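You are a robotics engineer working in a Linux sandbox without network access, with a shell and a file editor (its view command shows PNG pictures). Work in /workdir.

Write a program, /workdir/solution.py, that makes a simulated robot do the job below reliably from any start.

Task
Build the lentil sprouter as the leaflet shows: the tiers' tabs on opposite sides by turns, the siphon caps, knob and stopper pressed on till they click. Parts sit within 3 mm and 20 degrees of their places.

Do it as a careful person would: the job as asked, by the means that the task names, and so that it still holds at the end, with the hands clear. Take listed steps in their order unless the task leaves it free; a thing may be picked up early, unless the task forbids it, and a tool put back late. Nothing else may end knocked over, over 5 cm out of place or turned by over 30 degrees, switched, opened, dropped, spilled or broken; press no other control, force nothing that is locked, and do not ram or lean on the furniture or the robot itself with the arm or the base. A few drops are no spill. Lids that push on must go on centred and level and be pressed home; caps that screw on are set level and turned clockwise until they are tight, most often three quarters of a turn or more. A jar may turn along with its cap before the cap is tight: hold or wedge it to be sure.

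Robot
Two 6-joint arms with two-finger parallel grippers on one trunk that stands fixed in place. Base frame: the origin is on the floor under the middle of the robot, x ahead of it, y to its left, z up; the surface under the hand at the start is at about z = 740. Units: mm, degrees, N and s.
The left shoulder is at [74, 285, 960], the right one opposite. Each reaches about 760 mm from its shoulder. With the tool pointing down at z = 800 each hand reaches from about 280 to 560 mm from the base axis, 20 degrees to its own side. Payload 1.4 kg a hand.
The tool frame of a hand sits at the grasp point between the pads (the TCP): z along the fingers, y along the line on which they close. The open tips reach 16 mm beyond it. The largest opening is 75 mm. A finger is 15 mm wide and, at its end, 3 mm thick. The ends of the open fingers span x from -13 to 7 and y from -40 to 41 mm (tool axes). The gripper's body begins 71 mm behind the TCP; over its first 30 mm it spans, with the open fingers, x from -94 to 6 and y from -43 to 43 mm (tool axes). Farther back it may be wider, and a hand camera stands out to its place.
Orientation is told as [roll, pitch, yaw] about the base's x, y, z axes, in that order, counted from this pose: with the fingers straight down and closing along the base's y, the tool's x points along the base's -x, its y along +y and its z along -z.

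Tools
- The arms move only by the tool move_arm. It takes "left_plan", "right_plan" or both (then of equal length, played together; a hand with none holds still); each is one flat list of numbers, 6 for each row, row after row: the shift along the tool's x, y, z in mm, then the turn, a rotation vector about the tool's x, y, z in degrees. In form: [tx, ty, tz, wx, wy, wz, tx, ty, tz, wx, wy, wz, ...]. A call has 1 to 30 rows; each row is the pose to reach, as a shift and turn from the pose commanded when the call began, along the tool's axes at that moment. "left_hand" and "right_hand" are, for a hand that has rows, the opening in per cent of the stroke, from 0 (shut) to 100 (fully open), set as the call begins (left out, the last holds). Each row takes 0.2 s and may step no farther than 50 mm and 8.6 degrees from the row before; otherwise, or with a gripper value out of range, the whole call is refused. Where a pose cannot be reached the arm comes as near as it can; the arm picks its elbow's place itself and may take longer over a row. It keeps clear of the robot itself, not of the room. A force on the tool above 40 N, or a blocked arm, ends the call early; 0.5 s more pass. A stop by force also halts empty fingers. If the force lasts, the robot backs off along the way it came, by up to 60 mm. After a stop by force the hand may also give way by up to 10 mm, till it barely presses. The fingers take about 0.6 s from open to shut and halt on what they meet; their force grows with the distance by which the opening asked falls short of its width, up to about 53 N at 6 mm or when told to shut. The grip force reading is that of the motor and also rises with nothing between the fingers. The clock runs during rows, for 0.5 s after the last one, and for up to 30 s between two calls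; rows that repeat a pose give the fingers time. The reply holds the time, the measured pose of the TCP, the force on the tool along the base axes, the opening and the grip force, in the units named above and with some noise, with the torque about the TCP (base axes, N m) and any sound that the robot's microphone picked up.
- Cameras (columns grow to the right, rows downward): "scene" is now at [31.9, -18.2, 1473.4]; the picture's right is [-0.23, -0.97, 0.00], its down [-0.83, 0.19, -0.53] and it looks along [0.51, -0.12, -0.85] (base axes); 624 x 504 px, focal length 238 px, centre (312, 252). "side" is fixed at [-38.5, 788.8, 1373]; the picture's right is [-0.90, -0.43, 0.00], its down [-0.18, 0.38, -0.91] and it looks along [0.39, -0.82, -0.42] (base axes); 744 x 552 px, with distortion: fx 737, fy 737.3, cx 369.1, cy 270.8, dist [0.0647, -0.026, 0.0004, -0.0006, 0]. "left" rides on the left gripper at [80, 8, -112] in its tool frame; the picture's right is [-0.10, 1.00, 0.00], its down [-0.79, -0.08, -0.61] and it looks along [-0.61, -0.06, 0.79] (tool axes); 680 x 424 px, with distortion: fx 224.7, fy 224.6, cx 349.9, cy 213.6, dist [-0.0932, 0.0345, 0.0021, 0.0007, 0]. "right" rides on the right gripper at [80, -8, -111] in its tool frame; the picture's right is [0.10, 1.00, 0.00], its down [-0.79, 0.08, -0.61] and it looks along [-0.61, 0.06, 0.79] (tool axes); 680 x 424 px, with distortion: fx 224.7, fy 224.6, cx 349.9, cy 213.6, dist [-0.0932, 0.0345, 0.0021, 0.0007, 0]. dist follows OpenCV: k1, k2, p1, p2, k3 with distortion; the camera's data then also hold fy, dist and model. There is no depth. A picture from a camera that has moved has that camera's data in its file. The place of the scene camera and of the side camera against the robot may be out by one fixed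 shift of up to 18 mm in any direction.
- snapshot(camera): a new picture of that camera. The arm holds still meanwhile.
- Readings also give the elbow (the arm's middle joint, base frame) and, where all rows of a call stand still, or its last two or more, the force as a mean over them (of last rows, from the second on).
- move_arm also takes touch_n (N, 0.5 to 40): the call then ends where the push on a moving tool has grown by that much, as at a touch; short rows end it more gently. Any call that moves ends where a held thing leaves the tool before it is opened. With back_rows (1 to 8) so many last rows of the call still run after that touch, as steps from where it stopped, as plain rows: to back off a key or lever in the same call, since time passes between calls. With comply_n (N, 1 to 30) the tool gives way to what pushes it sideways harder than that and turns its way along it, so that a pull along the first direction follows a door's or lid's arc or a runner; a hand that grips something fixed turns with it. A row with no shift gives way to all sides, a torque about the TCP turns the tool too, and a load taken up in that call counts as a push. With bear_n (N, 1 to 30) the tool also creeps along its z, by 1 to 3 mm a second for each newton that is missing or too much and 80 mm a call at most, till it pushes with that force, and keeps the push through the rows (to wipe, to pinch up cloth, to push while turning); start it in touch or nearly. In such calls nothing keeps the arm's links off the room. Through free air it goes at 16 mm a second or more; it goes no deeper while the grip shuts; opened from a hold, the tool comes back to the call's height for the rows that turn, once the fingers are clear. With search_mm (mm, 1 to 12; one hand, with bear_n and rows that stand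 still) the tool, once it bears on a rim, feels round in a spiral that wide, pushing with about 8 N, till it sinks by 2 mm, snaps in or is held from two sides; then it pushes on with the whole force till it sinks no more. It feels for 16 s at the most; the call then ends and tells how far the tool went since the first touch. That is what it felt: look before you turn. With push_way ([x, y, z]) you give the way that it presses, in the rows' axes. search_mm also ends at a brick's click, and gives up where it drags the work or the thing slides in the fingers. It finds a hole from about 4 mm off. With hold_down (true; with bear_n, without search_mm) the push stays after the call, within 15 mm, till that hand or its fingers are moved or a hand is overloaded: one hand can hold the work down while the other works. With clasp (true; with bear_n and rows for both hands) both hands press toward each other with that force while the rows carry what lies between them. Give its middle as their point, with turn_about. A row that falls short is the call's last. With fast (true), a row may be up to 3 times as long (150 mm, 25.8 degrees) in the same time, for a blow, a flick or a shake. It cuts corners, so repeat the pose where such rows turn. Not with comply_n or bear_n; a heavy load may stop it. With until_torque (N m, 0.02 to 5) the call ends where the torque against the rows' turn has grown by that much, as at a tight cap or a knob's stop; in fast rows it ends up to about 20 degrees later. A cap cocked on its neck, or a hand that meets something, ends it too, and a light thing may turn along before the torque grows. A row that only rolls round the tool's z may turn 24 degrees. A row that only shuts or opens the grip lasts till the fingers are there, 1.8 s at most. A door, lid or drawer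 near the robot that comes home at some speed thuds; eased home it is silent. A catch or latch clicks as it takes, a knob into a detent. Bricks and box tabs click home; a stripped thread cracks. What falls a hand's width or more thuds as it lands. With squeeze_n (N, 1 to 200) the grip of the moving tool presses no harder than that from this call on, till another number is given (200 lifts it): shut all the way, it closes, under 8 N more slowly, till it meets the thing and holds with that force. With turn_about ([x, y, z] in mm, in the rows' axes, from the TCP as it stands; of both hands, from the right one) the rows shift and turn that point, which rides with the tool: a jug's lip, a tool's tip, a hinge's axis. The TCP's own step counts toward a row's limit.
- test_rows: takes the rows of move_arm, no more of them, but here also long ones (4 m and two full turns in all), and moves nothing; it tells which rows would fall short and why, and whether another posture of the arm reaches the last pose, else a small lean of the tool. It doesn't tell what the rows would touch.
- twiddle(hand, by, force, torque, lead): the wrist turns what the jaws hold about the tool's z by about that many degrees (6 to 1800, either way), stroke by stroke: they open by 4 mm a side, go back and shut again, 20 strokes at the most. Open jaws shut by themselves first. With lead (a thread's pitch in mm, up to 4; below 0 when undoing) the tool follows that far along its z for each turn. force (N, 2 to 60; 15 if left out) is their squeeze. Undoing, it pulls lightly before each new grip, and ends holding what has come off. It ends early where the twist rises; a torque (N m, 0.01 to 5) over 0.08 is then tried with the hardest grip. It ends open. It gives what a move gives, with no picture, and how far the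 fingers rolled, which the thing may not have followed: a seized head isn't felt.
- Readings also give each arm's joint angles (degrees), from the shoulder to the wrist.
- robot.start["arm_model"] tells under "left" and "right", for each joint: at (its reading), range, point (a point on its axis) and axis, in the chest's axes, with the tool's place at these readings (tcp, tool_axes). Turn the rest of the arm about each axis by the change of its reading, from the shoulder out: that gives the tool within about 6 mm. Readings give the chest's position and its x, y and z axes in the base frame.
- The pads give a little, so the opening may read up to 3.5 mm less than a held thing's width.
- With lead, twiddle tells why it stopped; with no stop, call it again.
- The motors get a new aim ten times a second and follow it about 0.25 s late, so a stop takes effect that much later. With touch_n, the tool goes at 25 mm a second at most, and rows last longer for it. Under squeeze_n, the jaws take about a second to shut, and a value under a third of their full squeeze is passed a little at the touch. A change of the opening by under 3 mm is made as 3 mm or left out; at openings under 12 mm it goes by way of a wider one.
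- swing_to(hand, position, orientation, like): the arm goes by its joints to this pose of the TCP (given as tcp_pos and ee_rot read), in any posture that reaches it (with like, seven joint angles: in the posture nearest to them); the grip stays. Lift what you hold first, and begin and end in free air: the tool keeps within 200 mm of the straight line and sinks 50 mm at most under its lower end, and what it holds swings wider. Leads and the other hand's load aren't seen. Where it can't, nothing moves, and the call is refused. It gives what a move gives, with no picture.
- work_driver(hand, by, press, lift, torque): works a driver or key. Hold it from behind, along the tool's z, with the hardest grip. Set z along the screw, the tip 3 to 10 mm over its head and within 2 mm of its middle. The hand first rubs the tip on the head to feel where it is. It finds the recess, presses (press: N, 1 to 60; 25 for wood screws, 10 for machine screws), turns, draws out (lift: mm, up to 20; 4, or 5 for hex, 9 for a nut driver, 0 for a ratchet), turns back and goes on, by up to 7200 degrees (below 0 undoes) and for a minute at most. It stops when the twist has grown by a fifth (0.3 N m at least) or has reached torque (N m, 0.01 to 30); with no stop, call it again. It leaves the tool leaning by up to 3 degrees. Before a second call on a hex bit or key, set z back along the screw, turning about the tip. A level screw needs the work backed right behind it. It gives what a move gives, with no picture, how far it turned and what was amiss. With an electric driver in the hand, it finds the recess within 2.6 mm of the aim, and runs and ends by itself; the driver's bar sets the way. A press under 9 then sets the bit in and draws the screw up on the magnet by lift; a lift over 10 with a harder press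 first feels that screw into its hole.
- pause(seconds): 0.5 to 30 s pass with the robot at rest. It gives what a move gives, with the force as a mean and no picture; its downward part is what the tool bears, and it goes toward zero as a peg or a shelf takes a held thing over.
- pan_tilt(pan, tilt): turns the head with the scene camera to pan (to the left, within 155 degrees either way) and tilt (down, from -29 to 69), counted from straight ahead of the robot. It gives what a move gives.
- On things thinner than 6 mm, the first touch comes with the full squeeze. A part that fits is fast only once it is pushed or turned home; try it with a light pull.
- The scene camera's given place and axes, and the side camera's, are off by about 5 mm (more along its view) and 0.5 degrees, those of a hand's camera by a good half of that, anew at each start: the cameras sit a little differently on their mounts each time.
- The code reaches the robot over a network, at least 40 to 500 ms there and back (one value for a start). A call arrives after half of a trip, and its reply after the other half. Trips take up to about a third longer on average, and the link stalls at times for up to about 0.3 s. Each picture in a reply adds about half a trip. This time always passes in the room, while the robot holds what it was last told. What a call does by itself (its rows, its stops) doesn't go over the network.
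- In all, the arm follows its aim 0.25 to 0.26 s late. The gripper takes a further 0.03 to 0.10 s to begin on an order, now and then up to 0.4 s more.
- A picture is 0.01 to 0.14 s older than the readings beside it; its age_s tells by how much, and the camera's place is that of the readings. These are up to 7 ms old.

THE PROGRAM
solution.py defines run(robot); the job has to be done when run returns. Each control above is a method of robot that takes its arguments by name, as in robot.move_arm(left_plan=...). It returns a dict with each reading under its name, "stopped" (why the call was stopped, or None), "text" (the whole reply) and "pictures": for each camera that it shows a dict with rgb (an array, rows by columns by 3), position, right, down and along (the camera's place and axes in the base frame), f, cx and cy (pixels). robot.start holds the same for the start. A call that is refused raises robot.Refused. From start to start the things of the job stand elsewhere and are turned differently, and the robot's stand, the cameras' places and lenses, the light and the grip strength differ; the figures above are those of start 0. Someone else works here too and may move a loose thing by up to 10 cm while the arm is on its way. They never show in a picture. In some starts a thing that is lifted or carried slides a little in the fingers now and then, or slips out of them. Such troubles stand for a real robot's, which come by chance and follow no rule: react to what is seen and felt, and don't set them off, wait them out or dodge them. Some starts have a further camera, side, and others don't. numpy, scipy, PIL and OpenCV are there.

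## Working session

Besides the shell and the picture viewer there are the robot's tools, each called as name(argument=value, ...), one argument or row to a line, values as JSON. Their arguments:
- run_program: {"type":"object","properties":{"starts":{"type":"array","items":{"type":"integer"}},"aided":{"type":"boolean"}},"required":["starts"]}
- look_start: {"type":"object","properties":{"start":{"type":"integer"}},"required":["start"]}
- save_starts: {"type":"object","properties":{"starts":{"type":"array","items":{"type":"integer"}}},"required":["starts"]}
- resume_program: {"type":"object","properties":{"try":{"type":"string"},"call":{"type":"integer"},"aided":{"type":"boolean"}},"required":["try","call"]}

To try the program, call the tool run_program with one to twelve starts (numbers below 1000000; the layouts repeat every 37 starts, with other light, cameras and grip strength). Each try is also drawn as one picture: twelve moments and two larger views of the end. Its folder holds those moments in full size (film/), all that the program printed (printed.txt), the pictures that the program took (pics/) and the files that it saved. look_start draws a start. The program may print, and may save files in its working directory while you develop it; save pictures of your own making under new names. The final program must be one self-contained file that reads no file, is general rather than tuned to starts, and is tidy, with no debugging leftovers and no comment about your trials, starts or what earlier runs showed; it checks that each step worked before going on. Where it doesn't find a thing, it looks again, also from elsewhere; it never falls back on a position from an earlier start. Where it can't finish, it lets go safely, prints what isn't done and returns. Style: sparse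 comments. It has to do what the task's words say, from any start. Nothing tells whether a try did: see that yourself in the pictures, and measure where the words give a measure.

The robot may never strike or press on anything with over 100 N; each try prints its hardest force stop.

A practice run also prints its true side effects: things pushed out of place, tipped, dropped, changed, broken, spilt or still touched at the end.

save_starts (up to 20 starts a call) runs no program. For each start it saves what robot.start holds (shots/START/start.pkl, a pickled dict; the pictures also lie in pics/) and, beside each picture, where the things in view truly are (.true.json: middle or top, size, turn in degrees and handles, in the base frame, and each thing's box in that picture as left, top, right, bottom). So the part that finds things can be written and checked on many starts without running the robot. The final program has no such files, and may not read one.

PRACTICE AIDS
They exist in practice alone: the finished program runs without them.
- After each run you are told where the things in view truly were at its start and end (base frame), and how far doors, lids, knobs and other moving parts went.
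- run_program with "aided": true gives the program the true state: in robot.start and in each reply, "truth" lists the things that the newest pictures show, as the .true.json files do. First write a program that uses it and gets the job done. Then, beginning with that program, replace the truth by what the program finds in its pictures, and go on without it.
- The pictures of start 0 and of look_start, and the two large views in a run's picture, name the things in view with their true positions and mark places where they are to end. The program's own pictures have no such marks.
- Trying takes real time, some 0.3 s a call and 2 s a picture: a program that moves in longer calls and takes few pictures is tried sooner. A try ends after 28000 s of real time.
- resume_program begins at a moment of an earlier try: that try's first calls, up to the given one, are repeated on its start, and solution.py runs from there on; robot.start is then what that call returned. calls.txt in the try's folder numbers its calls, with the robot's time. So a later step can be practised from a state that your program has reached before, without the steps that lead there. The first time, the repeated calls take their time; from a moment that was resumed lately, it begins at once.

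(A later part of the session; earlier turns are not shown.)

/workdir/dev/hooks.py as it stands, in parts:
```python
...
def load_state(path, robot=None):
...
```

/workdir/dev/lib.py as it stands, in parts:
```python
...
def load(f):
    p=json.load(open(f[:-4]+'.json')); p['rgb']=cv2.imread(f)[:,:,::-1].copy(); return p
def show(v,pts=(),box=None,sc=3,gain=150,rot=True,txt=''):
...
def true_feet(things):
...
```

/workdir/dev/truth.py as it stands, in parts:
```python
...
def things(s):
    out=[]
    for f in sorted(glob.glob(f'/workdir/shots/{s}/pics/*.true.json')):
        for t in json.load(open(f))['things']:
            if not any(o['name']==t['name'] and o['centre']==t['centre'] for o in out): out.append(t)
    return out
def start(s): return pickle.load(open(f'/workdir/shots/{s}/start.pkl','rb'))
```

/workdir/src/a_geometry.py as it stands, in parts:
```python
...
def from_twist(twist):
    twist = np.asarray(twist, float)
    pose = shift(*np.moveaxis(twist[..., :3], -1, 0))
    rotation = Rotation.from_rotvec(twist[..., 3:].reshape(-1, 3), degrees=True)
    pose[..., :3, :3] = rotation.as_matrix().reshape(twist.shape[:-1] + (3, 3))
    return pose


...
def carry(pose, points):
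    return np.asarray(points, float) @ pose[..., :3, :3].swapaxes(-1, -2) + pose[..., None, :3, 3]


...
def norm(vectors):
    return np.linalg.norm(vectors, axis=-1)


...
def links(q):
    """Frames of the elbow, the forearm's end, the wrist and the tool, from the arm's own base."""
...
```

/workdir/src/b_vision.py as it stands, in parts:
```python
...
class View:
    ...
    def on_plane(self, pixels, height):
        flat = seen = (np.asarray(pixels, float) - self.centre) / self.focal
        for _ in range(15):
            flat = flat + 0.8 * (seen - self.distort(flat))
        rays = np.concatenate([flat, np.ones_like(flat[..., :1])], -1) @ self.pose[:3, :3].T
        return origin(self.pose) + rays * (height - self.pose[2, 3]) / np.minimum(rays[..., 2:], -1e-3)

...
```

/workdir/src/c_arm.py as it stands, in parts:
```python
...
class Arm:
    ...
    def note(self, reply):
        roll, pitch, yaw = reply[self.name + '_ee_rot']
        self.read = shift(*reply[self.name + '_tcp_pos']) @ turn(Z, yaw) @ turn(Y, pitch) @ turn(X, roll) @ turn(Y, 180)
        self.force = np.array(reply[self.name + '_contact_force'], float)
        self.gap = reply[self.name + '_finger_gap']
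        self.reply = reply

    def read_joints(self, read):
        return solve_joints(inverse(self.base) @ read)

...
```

View /workdir/dev/a.png

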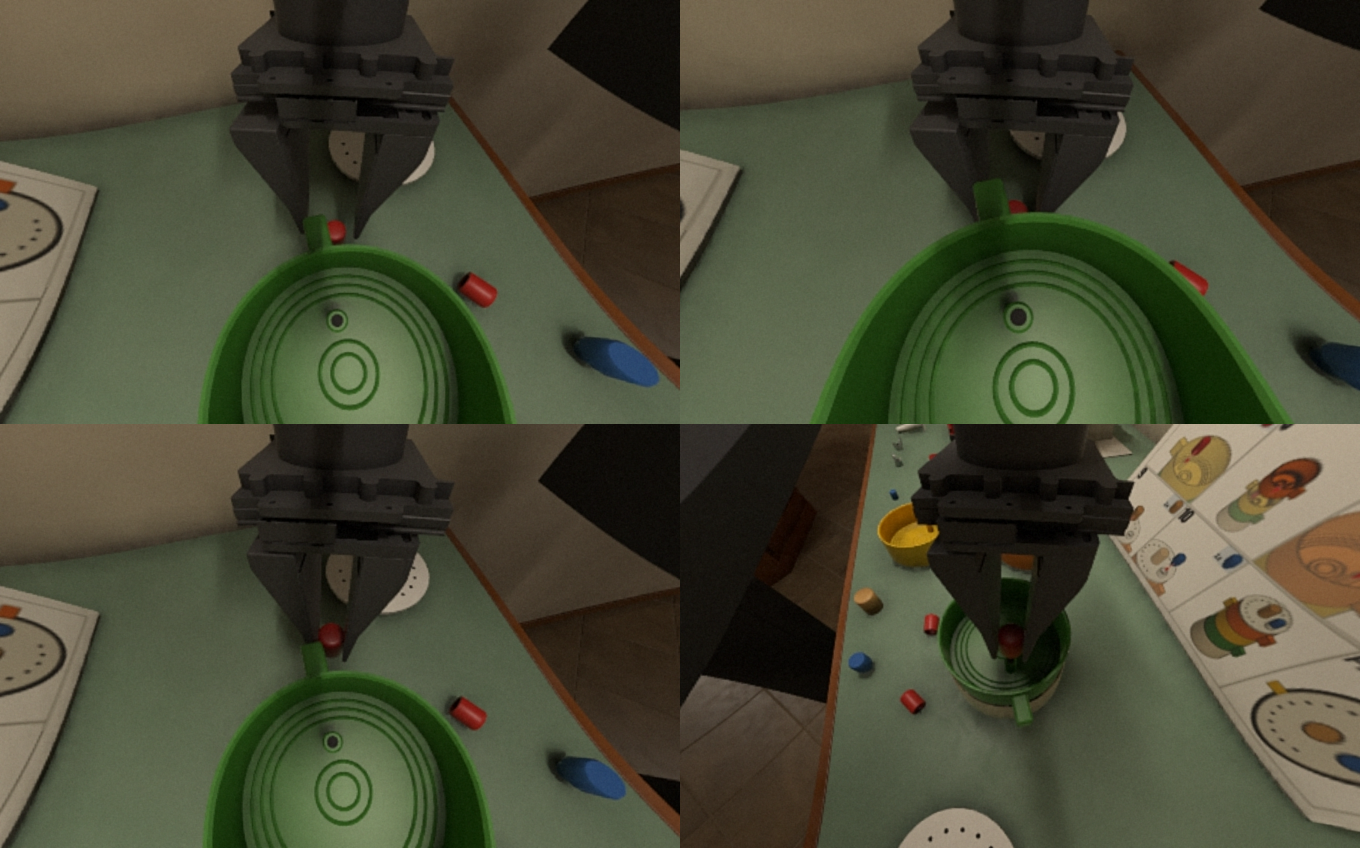

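```bash
cd /workdir; cat dev/x3.py; grep -v -e sight -e 'miss' runs/011_start3/out.txt | cut -c1-200 | sed -n 1,40p
```

```text
def main(robot):
    c = load_state('/workdir/runs/010_start3/state_079_placed.pkl', robot); c.__class__ = Handler
    arm = c.arms[0]
    for lean, spot, yaw in ((0, (300,-270), 0), (20, (300,-270), 0), (45, (400,-60), 20), (-22, (275,-250), 0), (0, (560,-330), -75), (45, (600,-340), 0)):
        T = tool_pose([*spot, TABLE], yaw, lean)
        tips = np.array([(7,0,16),(-4.5,0,16.)])
        T = lifted(T, TABLE - carry(T, tips)[:,2].min())
        log('LEAN', lean, 'room', arm.room(T), 'clear', c.clearance(arm, T[None], 10))
        if arm.room(T) < 2 or c.clearance(arm, T[None], 10)[0] < 1: continue
        c.travel(arm, lifted(T, 30), 10)
        c.look(arm)
        arm.go(lifted(T, 4)); arm.go(lifted(T, 2.5), rest=2)
        for i in range(12):
            arm.play(arm.joints(np.array([lifted(arm.pose, -1.0 if arm.force[2] < 3 else -2.5)] * 3)))
            log('TIP', carry(arm.pose, tips)[:,2] - TABLE, arm.force, 'lean', 180 - np.degrees(np.arccos(arm.pose[2,2])))
            if arm.force[2] > 22: break
        v = arm.snapshot()
        arm.go(lifted(arm.pose, 40))
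def run(robot): dev_run(robot, main)
 79    0.0 LEAN 0 room 43.41816945843027 clear [6.76]
 79    0.0 travel right [ 300. -270.  786.] [  7.41  19.89 130.19  28.27  91.47   6.62] cost 422 room 2 49
 80  106.3   play right 16 {'right_hand': 13.333333333333334} -> [ 301.99 -273.53  787.87] err [-2.02 -3.68 -1.84  0.31 -0.51 -0.69] F [-0.5  0.8  1.1] gap 9.9 None None
 82  107.5   play right 2 {} -> [ 299.34 -268.24  759.14] err [ 0.67  1.88  0.8   0.02 -0.04  0.13] F [ 0.2 -0.2 -0.2] gap 9.9 None None
 83  108.7   play right 3 {} -> [ 299.22 -269.47  758.45] err [ 0.77  0.55  0.02  0.02 -0.03  0.33] F [-0.5  0.2  0.2] gap 9.9 None None
 84  109.8   play right 3 {} -> [ 299.32 -270.43  757.07] err [-0.08 -1.    0.42  0.    0.1   0.1 ] F [-0.4  0.   0.5] gap 9.9 None None
 84  109.8 TIP [1.08 1.07] [-0.4  0.   0.5] lean 0.06761684948156699
 85  111.0   play right 3 {} -> [ 299.22 -270.05  756.48] err [ 0.09  0.38 -0.42 -0.   -0.   -0.1 ] F [-0.1  0.   0.6] gap 9.9 None None
 85  111.0 TIP [0.48 0.47] [-0.1  0.   0.6] lean 0.06855241054523731
 86  112.1   play right 3 {} -> [ 299.32 -270.15  755.99] err [-0.11 -0.12 -0.5   0.    0.1  -0.  ] F [-0.7  0.1  4.1] gap 10.0 None None
 86  112.1 TIP [ 0.01 -0.02] [-0.7  0.1  4.1] lean 0.16502669386574098
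 87  113.3   play right 3 {} -> [ 299.22 -270.34  755.52] err [ 0.06 -0.26 -2.02  0.    0.2   0.1 ] F [ 0.4  1.2 15.2] gap 9.9 None None
 87  113.3 TIP [-0.44 -0.51] [ 0.4  1.2 15.2] lean 0.36468909697094887
 88  114.4   play right 3 {} -> [ 298.92 -270.24  755.03] err [ 0.27  0.04 -2.03 -0.    0.1  -0.1 ] F [ 0.6  0.2 21.8] gap 9.9 None None
 88  114.4 TIP [-0.91 -1.01] [ 0.6  0.2 21.8] lean 0.4632036624992395
 89  115.6   play right 3 {} -> [ 296.63 -270.88  754.42] err [ 2.28 -0.75 -1.85  0.1   0.8  -0.02] F [ 1.8  0.2 27.5] gap 9.9 None None
 89  115.6 TIP [-1.42 -1.67] [ 1.8  0.2 27.5] lean 1.2661145833686192
 91  116.8   play right 3 {} -> [ 298.94 -269.94  785.46] err [-2.34  1.29  8.87 -0.2  -1.3   0.03] F [ 0.5 -1.  -0.3] gap 9.9 None None
 91  116.8 LEAN 20 room 22.743852888698086 clear [8.]
 91  116.8 travel right [ 300.   -270.    787.43] [  9.05   4.11 150.24   4.19  94.11   7.96] cost 29 room 8 17
 92  118.6   play right 6 {'right_hand': 13.333333333333334} -> [ 299.19 -269.42  789.13] err [ 0.16  0.49 -1.8  -0.43  0.71 -0.2 ] F [ 1.1 -0.2 -0.8] gap 9.9 None None
 94  119.7   play right 2 {} -> [ 300.95 -270.54  762.54] err [-1.3  -0.56 -0.73  0.14 -0.32  0.07] F [-0.4 -0.2  1. ] gap 9.9 None None
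 95  120.9   play right 3 {} -> [ 299.63 -270.27  758.71] err [ 0.78 -0.23  1.    0.11 -0.12 -0.03] F [-1.3 -0.3  0.7] gap 9.9 None None
 96  122.0   play right 3 {} -> [ 299.73 -270.27  758.02] err [-0.21 -0.01 -0.25  0.04  0.    0.09] F [ 0.  -0.1  1.8] gap 9.9 None None
 96  122.0 TIP [0.59 4.55] [ 0.  -0.1  1.8] lean 20.120856635398667
 97  123.2   play right 3 {} -> [ 299.64 -269.52  757.52] err [-0.1   0.78 -0.53 -0.07 -0.   -0.19] F [-0.1 -0.3  3.4] gap 10.0 None None
 97  123.2 TIP [0.09 4.05] [-0.1 -0.3  3.4] lean 20.12044868238172
 98  124.3   play right 3 {} -> [ 299.33 -270.2   756.64] err [-0.31 -0.75 -1.62  0.14  0.1   0.09] F [-6.4 -0.2 23.5] gap 10.0 None None
 98  124.3 TIP [-0.79  3.15] [-6.4 -0.2 23.5] lean 20.020678309560196
100  125.6   play right 3 {} -> [ 300.88 -269.73  794.17] err [-0.54  0.57  2.86 -0.1  -0.3   0.01] F [-0.2  0.8 -0.5] gap 9.9 None None
100  125.6 LEAN 45 room 42.34754799509375 clear [4.31]
100  125.6 travel right [400.   -60.   786.26] [ 40.88  26.13 132.4  -23.62 104.84  15.34] cost 521 room 19 49
101  129.2   play right 15 {'right_hand': 13.333333333333334} -> [400.52 -59.93 786.13] err [-0.26 -0.13  0.52 -0.23  0.26 -0.01] F [0.8 0.1 0.5] gap 9.9 None None
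103  130.3   play right 2 {} -> [399.7  -61.31 760.3 ] err [ 0.45 -1.19 -0.51 -0.05  0.09 -0.02] F [-0.3 -0.7  1.1] gap 9.9 None None
104  131.5   play right 3 {} -> [399.88 -60.4  758.39] err [ 0.45 -0.32  0.07  0.3   0.1  -0.16] F [-0.7 -0.5  0.5] gap 9.9 None None
105  132.7   play right 3 {} -> [399.87 -60.31 757.9 ] err [-0.39  0.08 -0.33 -0.07  0.1  -0.07] F [-0.3 -1.8  0.8] gap 9.9 None None
105  132.7 TIP [1.62 9.72] [-0.3 -1.8  0.8] lean 44.799823926163924
106  133.8   play right 3 {} -> [399.9  -60.14 757.1 ] err [-0.2   0.17 -0.1   0.1  -0.1  -0.  ] F [-2.2 -2.4  3.8] gap 10.0 None None
106  133.8 TIP [0.82 8.94] [-2.2 -2.4  3.8] lean 44.90004446470613
107  134.9   play right 3 {} -> [399.92 -60.46 756.3 ] err [-1.18 -0.32 -1.26  0.23 -0.1  -0.07] F [-7.1 -3.3 11.5] gap 9.8 None None
```

```bash
cd /workdir/dev; cat > t2.py <<'E'
exec(open('lib.py').read())
st=pickle.load(open('../shots/0/start.pkl','rb'))
p=st['pictures']['scene']; v=View(p,np.ones(3))
for z in (880,893,900):
    print(z, v.on_plane([(72,365),(478,293),(512,408),(82,447)],z))
print(st['arm_model']['right']['point'], st['chest position'])
p=st['pictures']['side']; v2=View(p,np.ones(3))
pts=[np.linspace(a,b,60) for a,b in [((150,-420,893),(150,420,893)),((-50,-420,893),(-50,420,893))]]
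cv2.imwrite('a.png',show(v2,pts,sc=1,rot=False))
E
python t2.py
```

```text
880 [[ 220.84  496.23  880.  ]
 [ 165.39 -501.38  880.  ]
 [ -77.71 -421.    880.  ]
 [  57.64  435.31  880.  ]]
893 [[ 216.7   484.96  893.  ]
 [ 162.46 -490.79  893.  ]
 [ -75.31 -412.17  893.  ]
 [  57.07  425.37  893.  ]]
900 [[ 214.47  478.89  900.  ]
 [ 160.89 -485.09  900.  ]
 [ -74.02 -407.42  900.  ]
 [  56.77  420.02  900.  ]]
[[60.0, -300.0, -40.9], [79.8, -297.1, 0.0], [79.8, -297.1, 0.0], [94.1, -295.1, 263.6], [341.8, -259.6, 295.7], [381.1, -254.0, 221.8], [342.1, -259.4, 186.4]] [0.1, -0.1, 960.0]
```

View /workdir/dev/a.png

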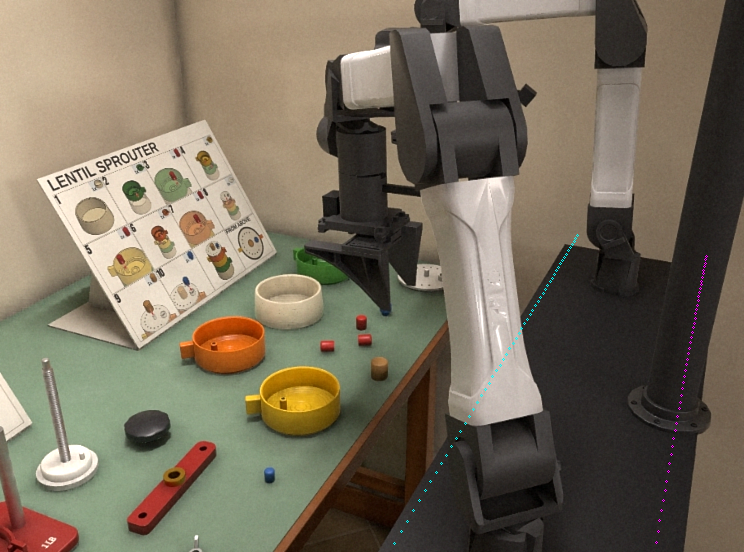

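```bash
cd /workdir/dev; cat > t2.py <<'E'
exec(open('lib.py').read())
st=pickle.load(open('../shots/0/start.pkl','rb'))
v=View(st['pictures']['scene'],np.ones(3)); v2=View(st['pictures']['side'],np.ones(3))
for z in (860,880,893,900,910):
    print(z, v.on_plane([(478,293),(72,365),(200,346)],z), v2.on_plane([(565,245),(470,450),(385,551)],z))
cv2.imwrite('a.png',cv2.resize(st['pictures']['scene']['rgb'][250:470,40:540,::-1],None,fx=2,fy=2))
E
python t2.py
```

```text
860 [[ 169.89 -517.66  860.  ]
 [ 227.2   513.56  860.  ]
 [ 202.17  222.14  860.  ]] [[ 173.17 -448.79  860.  ]
 [ 142.34  163.2   860.  ]
 [ 166.24  331.09  860.  ]]
880 [[ 165.39 -501.38  880.  ]
 [ 220.84  496.23  880.  ]
 [ 196.62  214.31  880.  ]] [[ 164.92 -400.54  880.  ]
 [ 135.29  187.59  880.  ]
 [ 158.26  348.94  880.  ]]
893 [[ 162.46 -490.79  893.  ]
 [ 216.7   484.96  893.  ]
 [ 193.01  209.21  893.  ]] [[ 159.56 -369.18  893.  ]
 [ 130.7   203.44  893.  ]
 [ 153.07  360.53  893.  ]]
900 [[ 160.89 -485.09  900.  ]
 [ 214.47  478.89  900.  ]
 [ 191.07  206.47  900.  ]] [[ 156.67 -352.29  900.  ]
 [ 128.24  211.98  900.  ]
 [ 150.27  366.78  900.  ]]
910 [[ 158.64 -476.95  910.  ]
 [ 211.28  470.22  910.  ]
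 [ 188.29  202.55  910.  ]] [[ 152.54 -328.17  910.  ]
 [ 124.71  224.17  910.  ]
 [ 146.28  375.7   910.  ]]
```

View /workdir/dev/a.png

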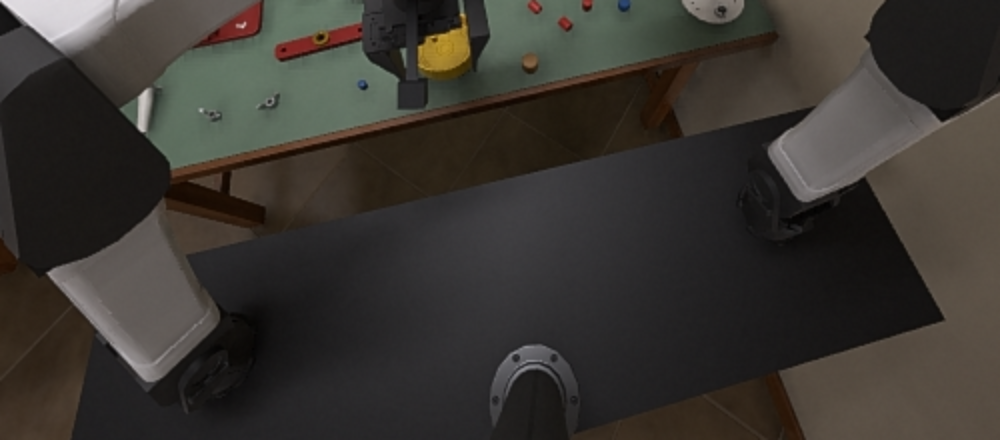

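```bash
cd /workdir/dev; cat > t2.py <<'E'
exec(open('lib.py').read())
st=pickle.load(open('../shots/0/start.pkl','rb'))
v=View(st['pictures']['scene'],np.ones(3)); v2=View(st['pictures']['side'],np.ones(3))
for z in (880,893,900):
    print(z, v.on_plane([(134,377.5),(440,306),(512,410),(473,340)],z), v2.on_plane([(565,245),(385,551)],z))
E
python t2.py
```

```text
880 [[ 162.08  355.49  880.  ]
 [ 156.04 -385.39  880.  ]
 [ -80.75 -418.7   880.  ]
 [  62.   -419.88  880.  ]] [[ 164.92 -400.54  880.  ]
 [ 158.26  348.94  880.  ]]
893 [[ 159.22  347.31  893.  ]
 [ 153.32 -377.34  893.  ]
 [ -78.28 -409.93  893.  ]
 [  61.34 -411.08  893.  ]] [[ 159.56 -369.18  893.  ]
 [ 153.07  360.53  893.  ]]
900 [[ 157.69  342.9   900.  ]
 [ 151.86 -373.01  900.  ]
 [ -76.95 -405.21  900.  ]
 [  60.98 -406.34  900.  ]] [[ 156.67 -352.29  900.  ]
 [ 150.27  366.78  900.  ]]
```

```bash
cd /workdir/dev; cat truth.py; cat > t3.py <<'E'
exec(open('lib.py').read())
exec(open('truth.py').read())
for s in range(37):
    T=true_feet(things(s).values() if isinstance(things(s),dict) else things(s))
    b=T['bowl'][0][0]
    J=[np.array([60,-300.]),np.array([60,300.])]
    k=int(norm(b[:2]-J[1])<norm(b[:2]-J[0]))
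    out=[]
    for n in ('bowl','green','yellow','orange','lid','knob','stopper','cap'):
        for c,yaw,tilt in T.get(n,[]):
            out.append('%s%3d%s'%(n[0],norm(c[:2]-J[k]),'L' if tilt>45 else ' '))
    print('%2d'%s,'RL'[k],' '.join(out))
E
python t3.py
```

```text
import json,glob,pickle,numpy as np
def things(s):
    out=[]
    for f in sorted(glob.glob(f'/workdir/shots/{s}/pics/*.true.json')):
        for t in json.load(open(f))['things']:
            if not any(o['name']==t['name'] and o['centre']==t['centre'] for o in out): out.append(t)
    return out
def start(s): return pickle.load(open(f'/workdir/shots/{s}/start.pkl','rb'))
 0 R b530  g544  y499  o595  l370  k367  s367  c442L c395  c382L
 1 L b498  g659  y211  o366  l657  k501  s406  c372L c568  c424L
 2 R b599  g614  y555  o670  l454  k371  s368  c422L c522  c396L
 3 R b461  g473  y447  o543  l316  k316  s260  c350L c291L c376 
 4 R b559  g583  y506  o629  l423  k336  s366  c483  c391  c485L
 5 R b461  g473  y425  o543  l316  k243  s277  c390L c279L c338 
 6 R b530  g544  y469  o605  l377  k298  s362  c393L c478  c450L
 7 L b498  g661  y246  o374  l677  k382  s506  c380L c445  c558L
 8 R b518  g486  y417  o599  l322  k316  s281  c377L c300L c399L
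 9 R b520  g556  y470  o580  l344  k342  s346  c410L c362  c436L
10 R b461  g473  y449  o543  l283  k290  s237  c342L c318  c369L
11 R b483  g470  y501  o583  l262  k378  s293  c333  c391  c231L
12 R b504  g523  y502  o593  l321  k315  s411  c367L c420L c343 
13 L b498  g659  y230  o378  l631  k437  s346  c370L c483  c566L
14 R b449  g491  y392  o510  l312  k304  s266  c388L c308  c235L
15 R b520  g556  y503  o576  l406  k307  s357  c400L c475  c370L
16 R b488  g544  y448  o558  l360  k273  s293  c422  c347  c411L
17 R b554  g605  y542  o641  l356  k351  s300  c447L c410  c463L
18 R b477  g514  y451  o543  l294  k246  s291  c315L c361  c408L
19 R b488  g514  y452  o558  l331  k313  s325  c393L c367  c395L
20 R b449  g487  y397  o510  l351  k281  s261  c393L c353  c309L
21 R b517  g556  y432  o677  l355  k329  s304  c489L c413  c391L
22 R b561  g586  y537  o641  l378  k420  s381  c430L c434  c497L
23 R b567  g576  y559  o667  l415  k386  s441  c434L c442  c357L
24 R b461  g473  y475  o541  l291  k284  s213  c428L c342  c367L
25 R b444  g435  y416  o480  l251  k211  s272  c340L c291  c333L
26 L b498  g659  y212  o392  l631  k446  s506  c360L c376L c531L
27 R b520  g556  y474  o617  l408  k325  s289  c371  c369  c425L
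28 R b483  g470  y529  o592  l280  k285  s299  c486  c349  c359L
29 R b448  g487  y439  o510  l367  k299  s278  c337L c311L c393L
30 R b483  g470  y500  o581  l320  k385  s310  c469L c359  c302 
31 R b530  g544  y468  o605  l390  k361  s348  c493L c392  c344L
32 R b483  g512  y511  o583  l276  k296  s228  c405  c357L c302L
33 R b461  g477  y447  o587  l314  k277  s294  c417  c333  c351L
34 R b478  g470  y514  o589  l310  k389  s375  c335L c442L c315L
35 R b597  g614  y534  o669  l455  k412  s492  c548L c475  c502L
36 L b497  g659  y235  o380  l630  k382  s504  c374L c440L c563L
```

```bash
cd /workdir/dev; cat > t3.py <<'E'
exec(open('lib.py').read())
exec(open('truth.py').read())
for s in (1,7,13,26,36,2,21,35,23):
    T=true_feet(things(s))
    J=[np.array([60,-300.]),np.array([60,300.])]
    out=[]
    for n in ('bowl','green','yellow','orange','lid','knob','stopper','cap'):
        for c,yaw,tilt in T.get(n,[]):
            out.append('%s(%d,%d)R%3dL%3d%s'%(n[0],c[0],c[1],norm(c[:2]-J[0]),norm(c[:2]-J[1]),'*' if tilt>45 else ''))
    print('%2d'%s,' '.join(out))
E
python t3.py; cat lay.py | head -30
```

```text
 1 b(543,176)R678L498 g(678,71)R721L659 y(267,258)R596L211 o(426,310)R711L366 l(577,-106)R552L657 k(437,-30)R463L501 s(377,46)R469L406 c(400,149)R563L372* c(564,37)R606L568 c(424,82)R527L424*
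 7 b(543,176)R678L498 g(676,59)R713L661 y(295,229)R579L246 o(434,308)R714L374 l(592,-120)R561L677 k(363,66)R475L382 s(488,29)R539L506 c(394,118)R535L380* c(446,77)R539L445 c(565,62)R621L558*
13 b(543,176)R678L498 g(678,71)R721L659 y(282,237)R582L230 o(438,290)R700L378 l(578,-61)R570L631 k(387,10)R450L437 s(341,97)R486L346 c(395,142)R554L370* c(487,74)R567L483 c(567,48)R614L566*
26 b(543,176)R678L498 g(678,71)R721L659 y(263,237)R574L212 o(452,304)R720L392 l(578,-61)R570L631 k(417,32)R487L446 s(472,6)R513L506 c(390,155)R562L360* c(426,212)R629L376* c(533,57)R592L531*
36 b(538,161)R664L497 g(678,71)R721L659 y(281,221)R566L235 o(440,303)R713L380 l(577,-61)R569L630 k(366,71)R480L382 s(497,48)R558L504 c(411,170)R586L374* c(423,50)R504L440* c(559,38)R602L563*
 2 b(649,-189)R599L765 g(672,-358)R614L899 y(491,49)R555L499 o(665,-12)R670L680 l(507,-381)R454L814 k(400,-151)R371L564 s(428,-279)R368L686 c(463,-172)R422L620* c(582,-272)R522L774 c(453,-244)R396L671*
21 b(576,-261)R517L762 g(601,-429)R556L908 y(426,-70)R432L521 o(667,0)R677L678 l(400,-403)R355L780 k(367,-180)R329L569 s(356,-230)R304L607 c(518,-126)R489L625* c(468,-230)R413L668 c(451,-310)R391L724*
35 b(648,-192)R597L766 g(672,-358)R614L899 y(488,18)R534L512 o(667,-18)R669L685 l(499,-420)R455L843 k(447,-158)R412L599 s(552,-328)R492L797 c(561,-76)R548L626* c(500,-121)R475L608 c(537,-143)R502L650*
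23 b(608,-152)R567L710 g(636,-323)R576L848 y(464,86)R559L457 o(636,37)R667L633 l(467,-385)R415L796 k(431,-192)R386L616 s(463,-120)R441L582 c(491,-243)R434L693* c(486,-179)R442L641 c(416,-270)R357L672*
import truth,numpy as np,cv2,sys
ims=[]
S=0.36
col={'green':(0,160,0),'yellow':(0,220,220),'orange':(0,120,255),'bowl':(160,160,160),'lid':(255,255,255),'siphon':(0,0,255),'knob':(80,140,190),'stopper':(255,80,0)}
for s in range(37):
    im=np.zeros((int(620*S),int(900*S),3),'uint8')+40
    P=lambda p:(int((400-p[1])*S),int((780-p[0])*S))
    for b in (300,-300):
        for r in (400,500): cv2.circle(im,P((60,b)),int(r*S),(70,70,70),1)
    row=[]
    for t in truth.things(s):
        n=t['name']; c=np.array(t['centre'][:2]); a=np.radians(t['yaw']); d=np.array([np.cos(a),np.sin(a)])
        k=[k for k in col if k in n]; k=k[-1] if k else None
        if k is None:
            e=np.array([-d[1],d[0]]); w,h=np.array(t['size'][:2])/2
            cv2.polylines(im,[np.array([P(c+d*w*i+e*h*j) for i,j in((1,1),(1,-1),(-1,-1),(-1,1))])],True,(200,0,200),1); continue
        if 'tier' in n: c=c-10*d; cv2.line(im,P(c+55*d),P(c+75*d),col[k],3)
        if k=='lid': cv2.circle(im,P(c+36*d),3,col[k],1)
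        cv2.circle(im,P(c),int(t['size'][1]/2*S),col[k],-1 if t['size'][1]<50 else 1)
        if t['tilt']>45: cv2.circle(im,P(c),6,(255,255,255),1)
        if k in('bowl','green','yellow','orange','lid'): row.append((k,int(t['yaw'])))
    cv2.putText(im,str(s),(3,14),0,0.5,(255,255,255),1); im[-1]=255; im[:,-1]=255
    ims.append(im); print(s,sorted(row))
while len(ims)%5: ims.append(ims[0]*0)
cv2.imwrite('a.png',np.vstack([np.hstack(ims[i:i+5]) for i in range(0,40,5)]))
```

View /workdir/shots/7/pics/000_scene.png

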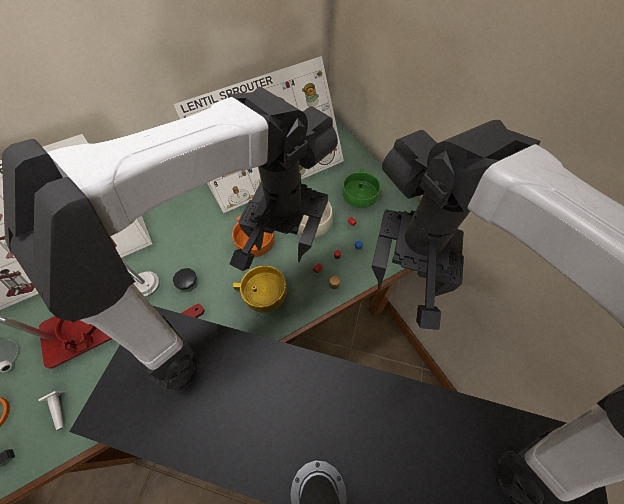

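```bash
cd /workdir/dev; cat > t4.py <<'E'
exec(open('lib.py').read())
c=load_state('/workdir/runs/010_start3/state_079_placed.pkl'); arm=c.arms[0]
st,calls=pickle.load(open('../runs/011_start3/calls.pkl','rb'))
arm.note(st); cmd=arm.read.copy(); prev=None
D=[];T=[]
for name,kw,r in calls:
    if name!='move_arm': continue
    row=np.array(kw['right_plan']).reshape(-1,6)
    cmd=cmd@from_twist(row[-1]); arm.note(r)
    q=arm.q; qc=arm.read_joints(cmd)
    P=arm.base@links(q+0.01*np.vstack([np.zeros(6),np.eye(6)]))[3]
    tip=carry(P,[(0,0,16)])[:,0]
    J=(tip[1:]-tip[0])/np.radians(0.01)
    tau=-J@arm.force/1000
    print(len(row),(qc-q),tau,arm.force,r['right_wrist_torque'])
E
python t4.py | cut -c1-170
```

```text
16 [ 0.45  0.47  0.04 -0.02 -0.34  1.15] [-0.21  0.18 -0.02 -0.14  0.15 -0.03] [-0.5  0.8  1.1] [-0.05, 0.0, 0.02]
2 [ 0.11  0.4  -0.16  0.26 -0.4   0.68] [ 0.06 -0.01  0.06  0.05 -0.04  0.01] [ 0.2 -0.2 -0.2] [-0.04, 0.05, 0.02]
3 [ 0.02  0.52 -0.37  0.39 -0.42  0.26] [-0.07 -0.06 -0.19 -0.13  0.05 -0.01] [-0.5  0.2  0.2] [-0.03, 0.04, -0.01]
3 [ 0.25  0.37 -0.29  0.36 -0.41  0.39] [-0.01  0.03 -0.13 -0.12  0.01  0.  ] [-0.4  0.   0.5] [-0.03, 0.0, -0.01]
3 [ 0.15  0.46 -0.29  0.27 -0.41  0.39] [-0.    0.11  0.02 -0.05  0.    0.  ] [-0.1  0.   0.6] [-0.02, -0.01, 0.0]
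3 [ 0.18  0.47 -0.14  0.02 -0.39  0.43] [-0.05  0.77  0.15 -0.33  0.04 -0.  ] [-0.7  0.1  4.1] [-0.02, -0.03, -0.02]
3 [ 0.26  0.74  0.1  -0.7  -0.37  0.4 ] [-0.28  3.55  1.94 -0.45  0.22 -0.04] [ 0.4  1.2 15.2] [-0.12, -0.13, 0.01]
3 [ 0.23  1.12  0.19 -1.26 -0.36  0.47] [-0.03  5.04  2.69 -0.69  0.04  0.01] [ 0.6  0.2 21.8] [-0.1, -0.17, 0.01]
3 [ 0.32  1.23  0.47 -2.46 -0.36  0.56] [ 0.01  6.52  3.75 -0.71  0.01  0.02] [ 1.8  0.2 27.5] [-0.08, -0.22, 0.01]
3 [ 0.14  0.05 -0.43  0.94 -0.32  0.38] [ 0.26  0.    0.12  0.11 -0.19  0.04] [ 0.5 -1.  -0.3] [0.0, 0.03, -0.02]
6 [ 0.4  -0.03  0.11 -0.14  0.43  0.88] [ 0.09  0.01  0.3   0.23 -0.06  0.01] [ 1.1 -0.2 -0.8] [0.02, 0.04, -0.02]
2 [ 0.44  0.33  0.04 -0.12  0.27  0.87] [ 0.04  0.14 -0.02 -0.05 -0.03  0.01] [-0.4 -0.2  1. ] [0.03, 0.02, 0.0]
3 [ 0.39  0.1  -0.22  0.48  0.12  0.86] [ 0.03 -0.12 -0.5  -0.3  -0.02  0.01] [-1.3 -0.3  0.7] [-0.01, 0.05, 0.0]
3 [ 0.39  0.17 -0.18  0.36  0.09  0.77] [ 0.03  0.41  0.31  0.09 -0.03  0.01] [ 0.  -0.1  1.8] [-0.02, 0.03, 0.01]
3 [ 0.21  0.31 -0.15  0.19  0.09  0.78] [ 0.07  0.76  0.53  0.14 -0.08  0.02] [-0.1 -0.3  3.4] [-0.01, 0.05, 0.03]
3 [ 0.31  0.79 -0.05 -0.5   0.01  0.77] [-0.16  4.08  1.13 -0.38 -0.04  0.03] [-6.4 -0.2 23.5] [-0.01, 0.1, -0.07]
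3 [ 0.23  0.03 -0.15  0.67  0.04  0.72] [-0.21 -0.13 -0.14 -0.04  0.15 -0.04] [-0.2  0.8 -0.5] [0.0, -0.03, -0.02]
15 [ 0.19  0.02 -0.16  0.45  0.43  0.76] [ 0.17  0.33  0.43  0.22 -0.08  0.01] [0.8 0.1 0.5] [0.0, 0.02, 0.01]
2 [ 0.39  0.14 -0.37  0.5   0.64  0.91] [ 0.17  0.31  0.01  0.02 -0.1   0.02] [-0.3 -0.7  1.1] [-0.03, 0.03, -0.05]
3 [ 0.28  0.08 -0.26  0.26  0.3   0.94] [-0.    0.03 -0.23 -0.11 -0.02  0.01] [-0.7 -0.5  0.5] [0.02, 0.0, 0.01]
3 [ 0.31  0.21 -0.18 -0.02  0.42  1.01] [ 0.55  0.04 -0.39 -0.18 -0.26  0.07] [-0.3 -1.8  0.8] [-0.02, 0.03, 0.03]
3 [ 0.23  0.21 -0.2   0.05  0.24  0.97] [ 0.28  0.89 -0.36 -0.12 -0.25  0.07] [-2.2 -2.4  3.8] [-0.06, 0.04, 0.01]
3 [ 0.15  0.57 -0.26 -0.23 -0.06  0.99] [-0.66  3.17 -0.14  0.12 -0.11  0.03] [-7.1 -3.3 11.5] [0.02, 0.09, 0.08]
3 [-0.03  0.9  -0.25 -0.57 -0.85  0.94] [-0.46  6.1   0.09  0.41 -0.58  0.13] [-11.4  -7.   21.5] [0.04, 0.17, 0.11]
3 [-0.16  1.27 -0.25 -0.95 -1.21  0.98] [-1.24  8.65 -0.73  0.2  -0.69  0.18] [-19.4 -10.6  32. ] [0.11, 0.2, 0.11]
3 [ 0.   -0.15 -0.26  0.72 -0.41  0.88] [ 0.28 -0.27 -0.1  -0.05 -0.09  0.02] [ 0.7 -0.3 -0.8] [0.0, -0.01, -0.02]
23 [-0.1   0.17  0.74  0.02 -0.33  0.42] [-0.19  0.38  0.47  0.37  0.09 -0.07] [1.5 0.3 0.2] [-0.03, 0.01, 0.01]
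2 [ 0.07  0.28  0.58 -0.32 -0.28  0.77] [ 0.32 -0.14 -0.57 -0.63 -0.12  0.11] [-2.5 -0.5  0.8] [0.01, -0.02, -0.06]
3 [-0.04 -0.43  1.8  -0.89 -0.3   0.46] [ 0.12 -0.51 -0.85 -0.77 -0.07  0.13] [-3.  -0.1  0.3] [0.04, -0.01, 0.01]
3 [-0.05 -0.41  1.86 -0.96 -0.3   0.54] [ 0.37 -0.09 -0.57 -0.68 -0.13  0.12] [-2.7 -0.6  1. ] [0.0, -0.02, 0.01]
3 [-0.02 -0.36  1.96 -1.12 -0.3   0.48] [ 0.02  2.5   1.47  0.27  0.17 -0.05] [ 1.2 -0.1  4.6] [-0.02, 0.0, 0.01]
3 [-0.03 -0.15  1.95 -1.35 -0.21  0.57] [ 0.44  2.4   0.93 -0.36  0.02  0.06] [-1.3 -0.8  5.5] [-0.04, -0.01, 0.02]
3 [-0.    0.06  2.01 -1.63 -0.21  0.49] [ 0.33  5.09  2.74  0.24  0.25 -0.05] [ 1.2 -0.7  9.9] [-0.09, 0.03, 0.06]
3 [-0.01  0.32  1.93 -1.84 -0.12  0.48] [ 0.53  5.24  2.38 -0.33  0.2   0.05] [-1.  -1.  11.2] [-0.08, 0.06, 0.04]
3 [-0.02  0.53  2.   -2.12 -0.12  0.47] [ 1.04  6.78  3.56  0.19  0.12 -0.03] [ 1.  -2.1 13.4] [-0.16, 0.06, 0.02]
3 [-0.03  0.59  2.27 -2.55 -0.16  0.46] [ 1.34  8.63  4.51  0.22  0.14 -0.03] [ 1.2 -2.7 17.1] [-0.2, 0.12, 0.09]
3 [ 0.01  0.93  2.05 -2.61 -0.03  0.5 ] [ 1.39  9.83  5.08  0.18  0.22 -0.03] [ 1.1 -2.8 19.6] [-0.23, 0.1, 0.03]
3 [ 0.02  0.79  2.75 -3.39 -0.01  0.5 ] [ 1.22  9.83  4.33 -0.8   0.3   0.12] [-2.5 -2.3 21.3] [-0.23, 0.07, 0.06]
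3 [ 0.07  1.08  2.58 -3.55  0.09  0.55] [ 1.71 11.91  5.52 -0.61  0.28  0.1 ] [-1.7 -3.3 25.2] [-0.23, 0.13, 0.04]
3 [-0.08 -0.73  1.39 -0.61 -0.05  0.51] [ 0.31 -0.77 -0.46 -0.09 -0.17  0.03] [-0.5 -0.6 -1.4] [-0.02, 0.0, 0.01]
23 [-0.13  0.55  0.01 -0.57  0.01  0.07] [-0.38 -0.13 -0.58 -0.34  0.13 -0.03] [-1.9  0.8  0.4] [-0.04, 0.07, 0.03]
2 [-0.12  0.55 -0.14 -0.26 -0.24 -0.02] [ 0.34  0.33 -0.23 -0.16 -0.11  0.02] [-1.8 -0.5  1.3] [-0.01, 0.04, -0.02]
3 [-0.08  0.37  0.13 -0.19 -0.38 -0.01] [-0.16 -0.29 -0.67 -0.37  0.05 -0.02] [-1.9  0.4  0.2] [0.0, 0.0, 0.03]
3 [-0.22  0.35  0.32 -0.45 -0.34  0.04] [ 0.09  0.65  0.16  0.04 -0.02  0.01] [-1.  -0.1  1.6] [0.0, 0.0, 0.0]
3 [-0.14  0.32  0.53 -0.64 -0.36  0.02] [-0.28  1.04 -0.16 -0.18  0.1  -0.03] [-3.2  0.7  3.2] [-0.01, 0.01, -0.01]
3 [-0.17  0.56  0.61 -0.95 -0.38  0.01] [ 0.76  2.78 -0.14 -0.3  -0.22  0.05] [-7.6 -0.9  8.1] [-0.05, 0.04, -0.05]
3 [-0.23  0.88  0.45 -1.11 -0.35  0.03] [-0.35  5.07  1.21  0.32  0.15 -0.04] [-7.8  1.1 12.5] [-0.07, 0.12, -0.02]
3 [-0.21  1.13  0.47 -1.38 -0.41 -0.02] [ 0.05  6.08  0.13 -0.4   0.04 -0.02] [-14.7   0.8  17.1] [-0.1, 0.11, -0.08]
3 [-0.23  1.37  0.55 -1.8  -0.36  0.04] [ 0.6   8.59  0.85 -0.17 -0.12  0.02] [-18.1   0.   23.1] [-0.02, 0.14, -0.07]
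3 [-0.19 -0.32  0.56 -0.03 -0.4  -0.01] [-0.05 -0.42 -0.32 -0.15  0.01 -0.  ] [-0.2  0.1 -0.7] [0.03, -0.01, -0.05]
```

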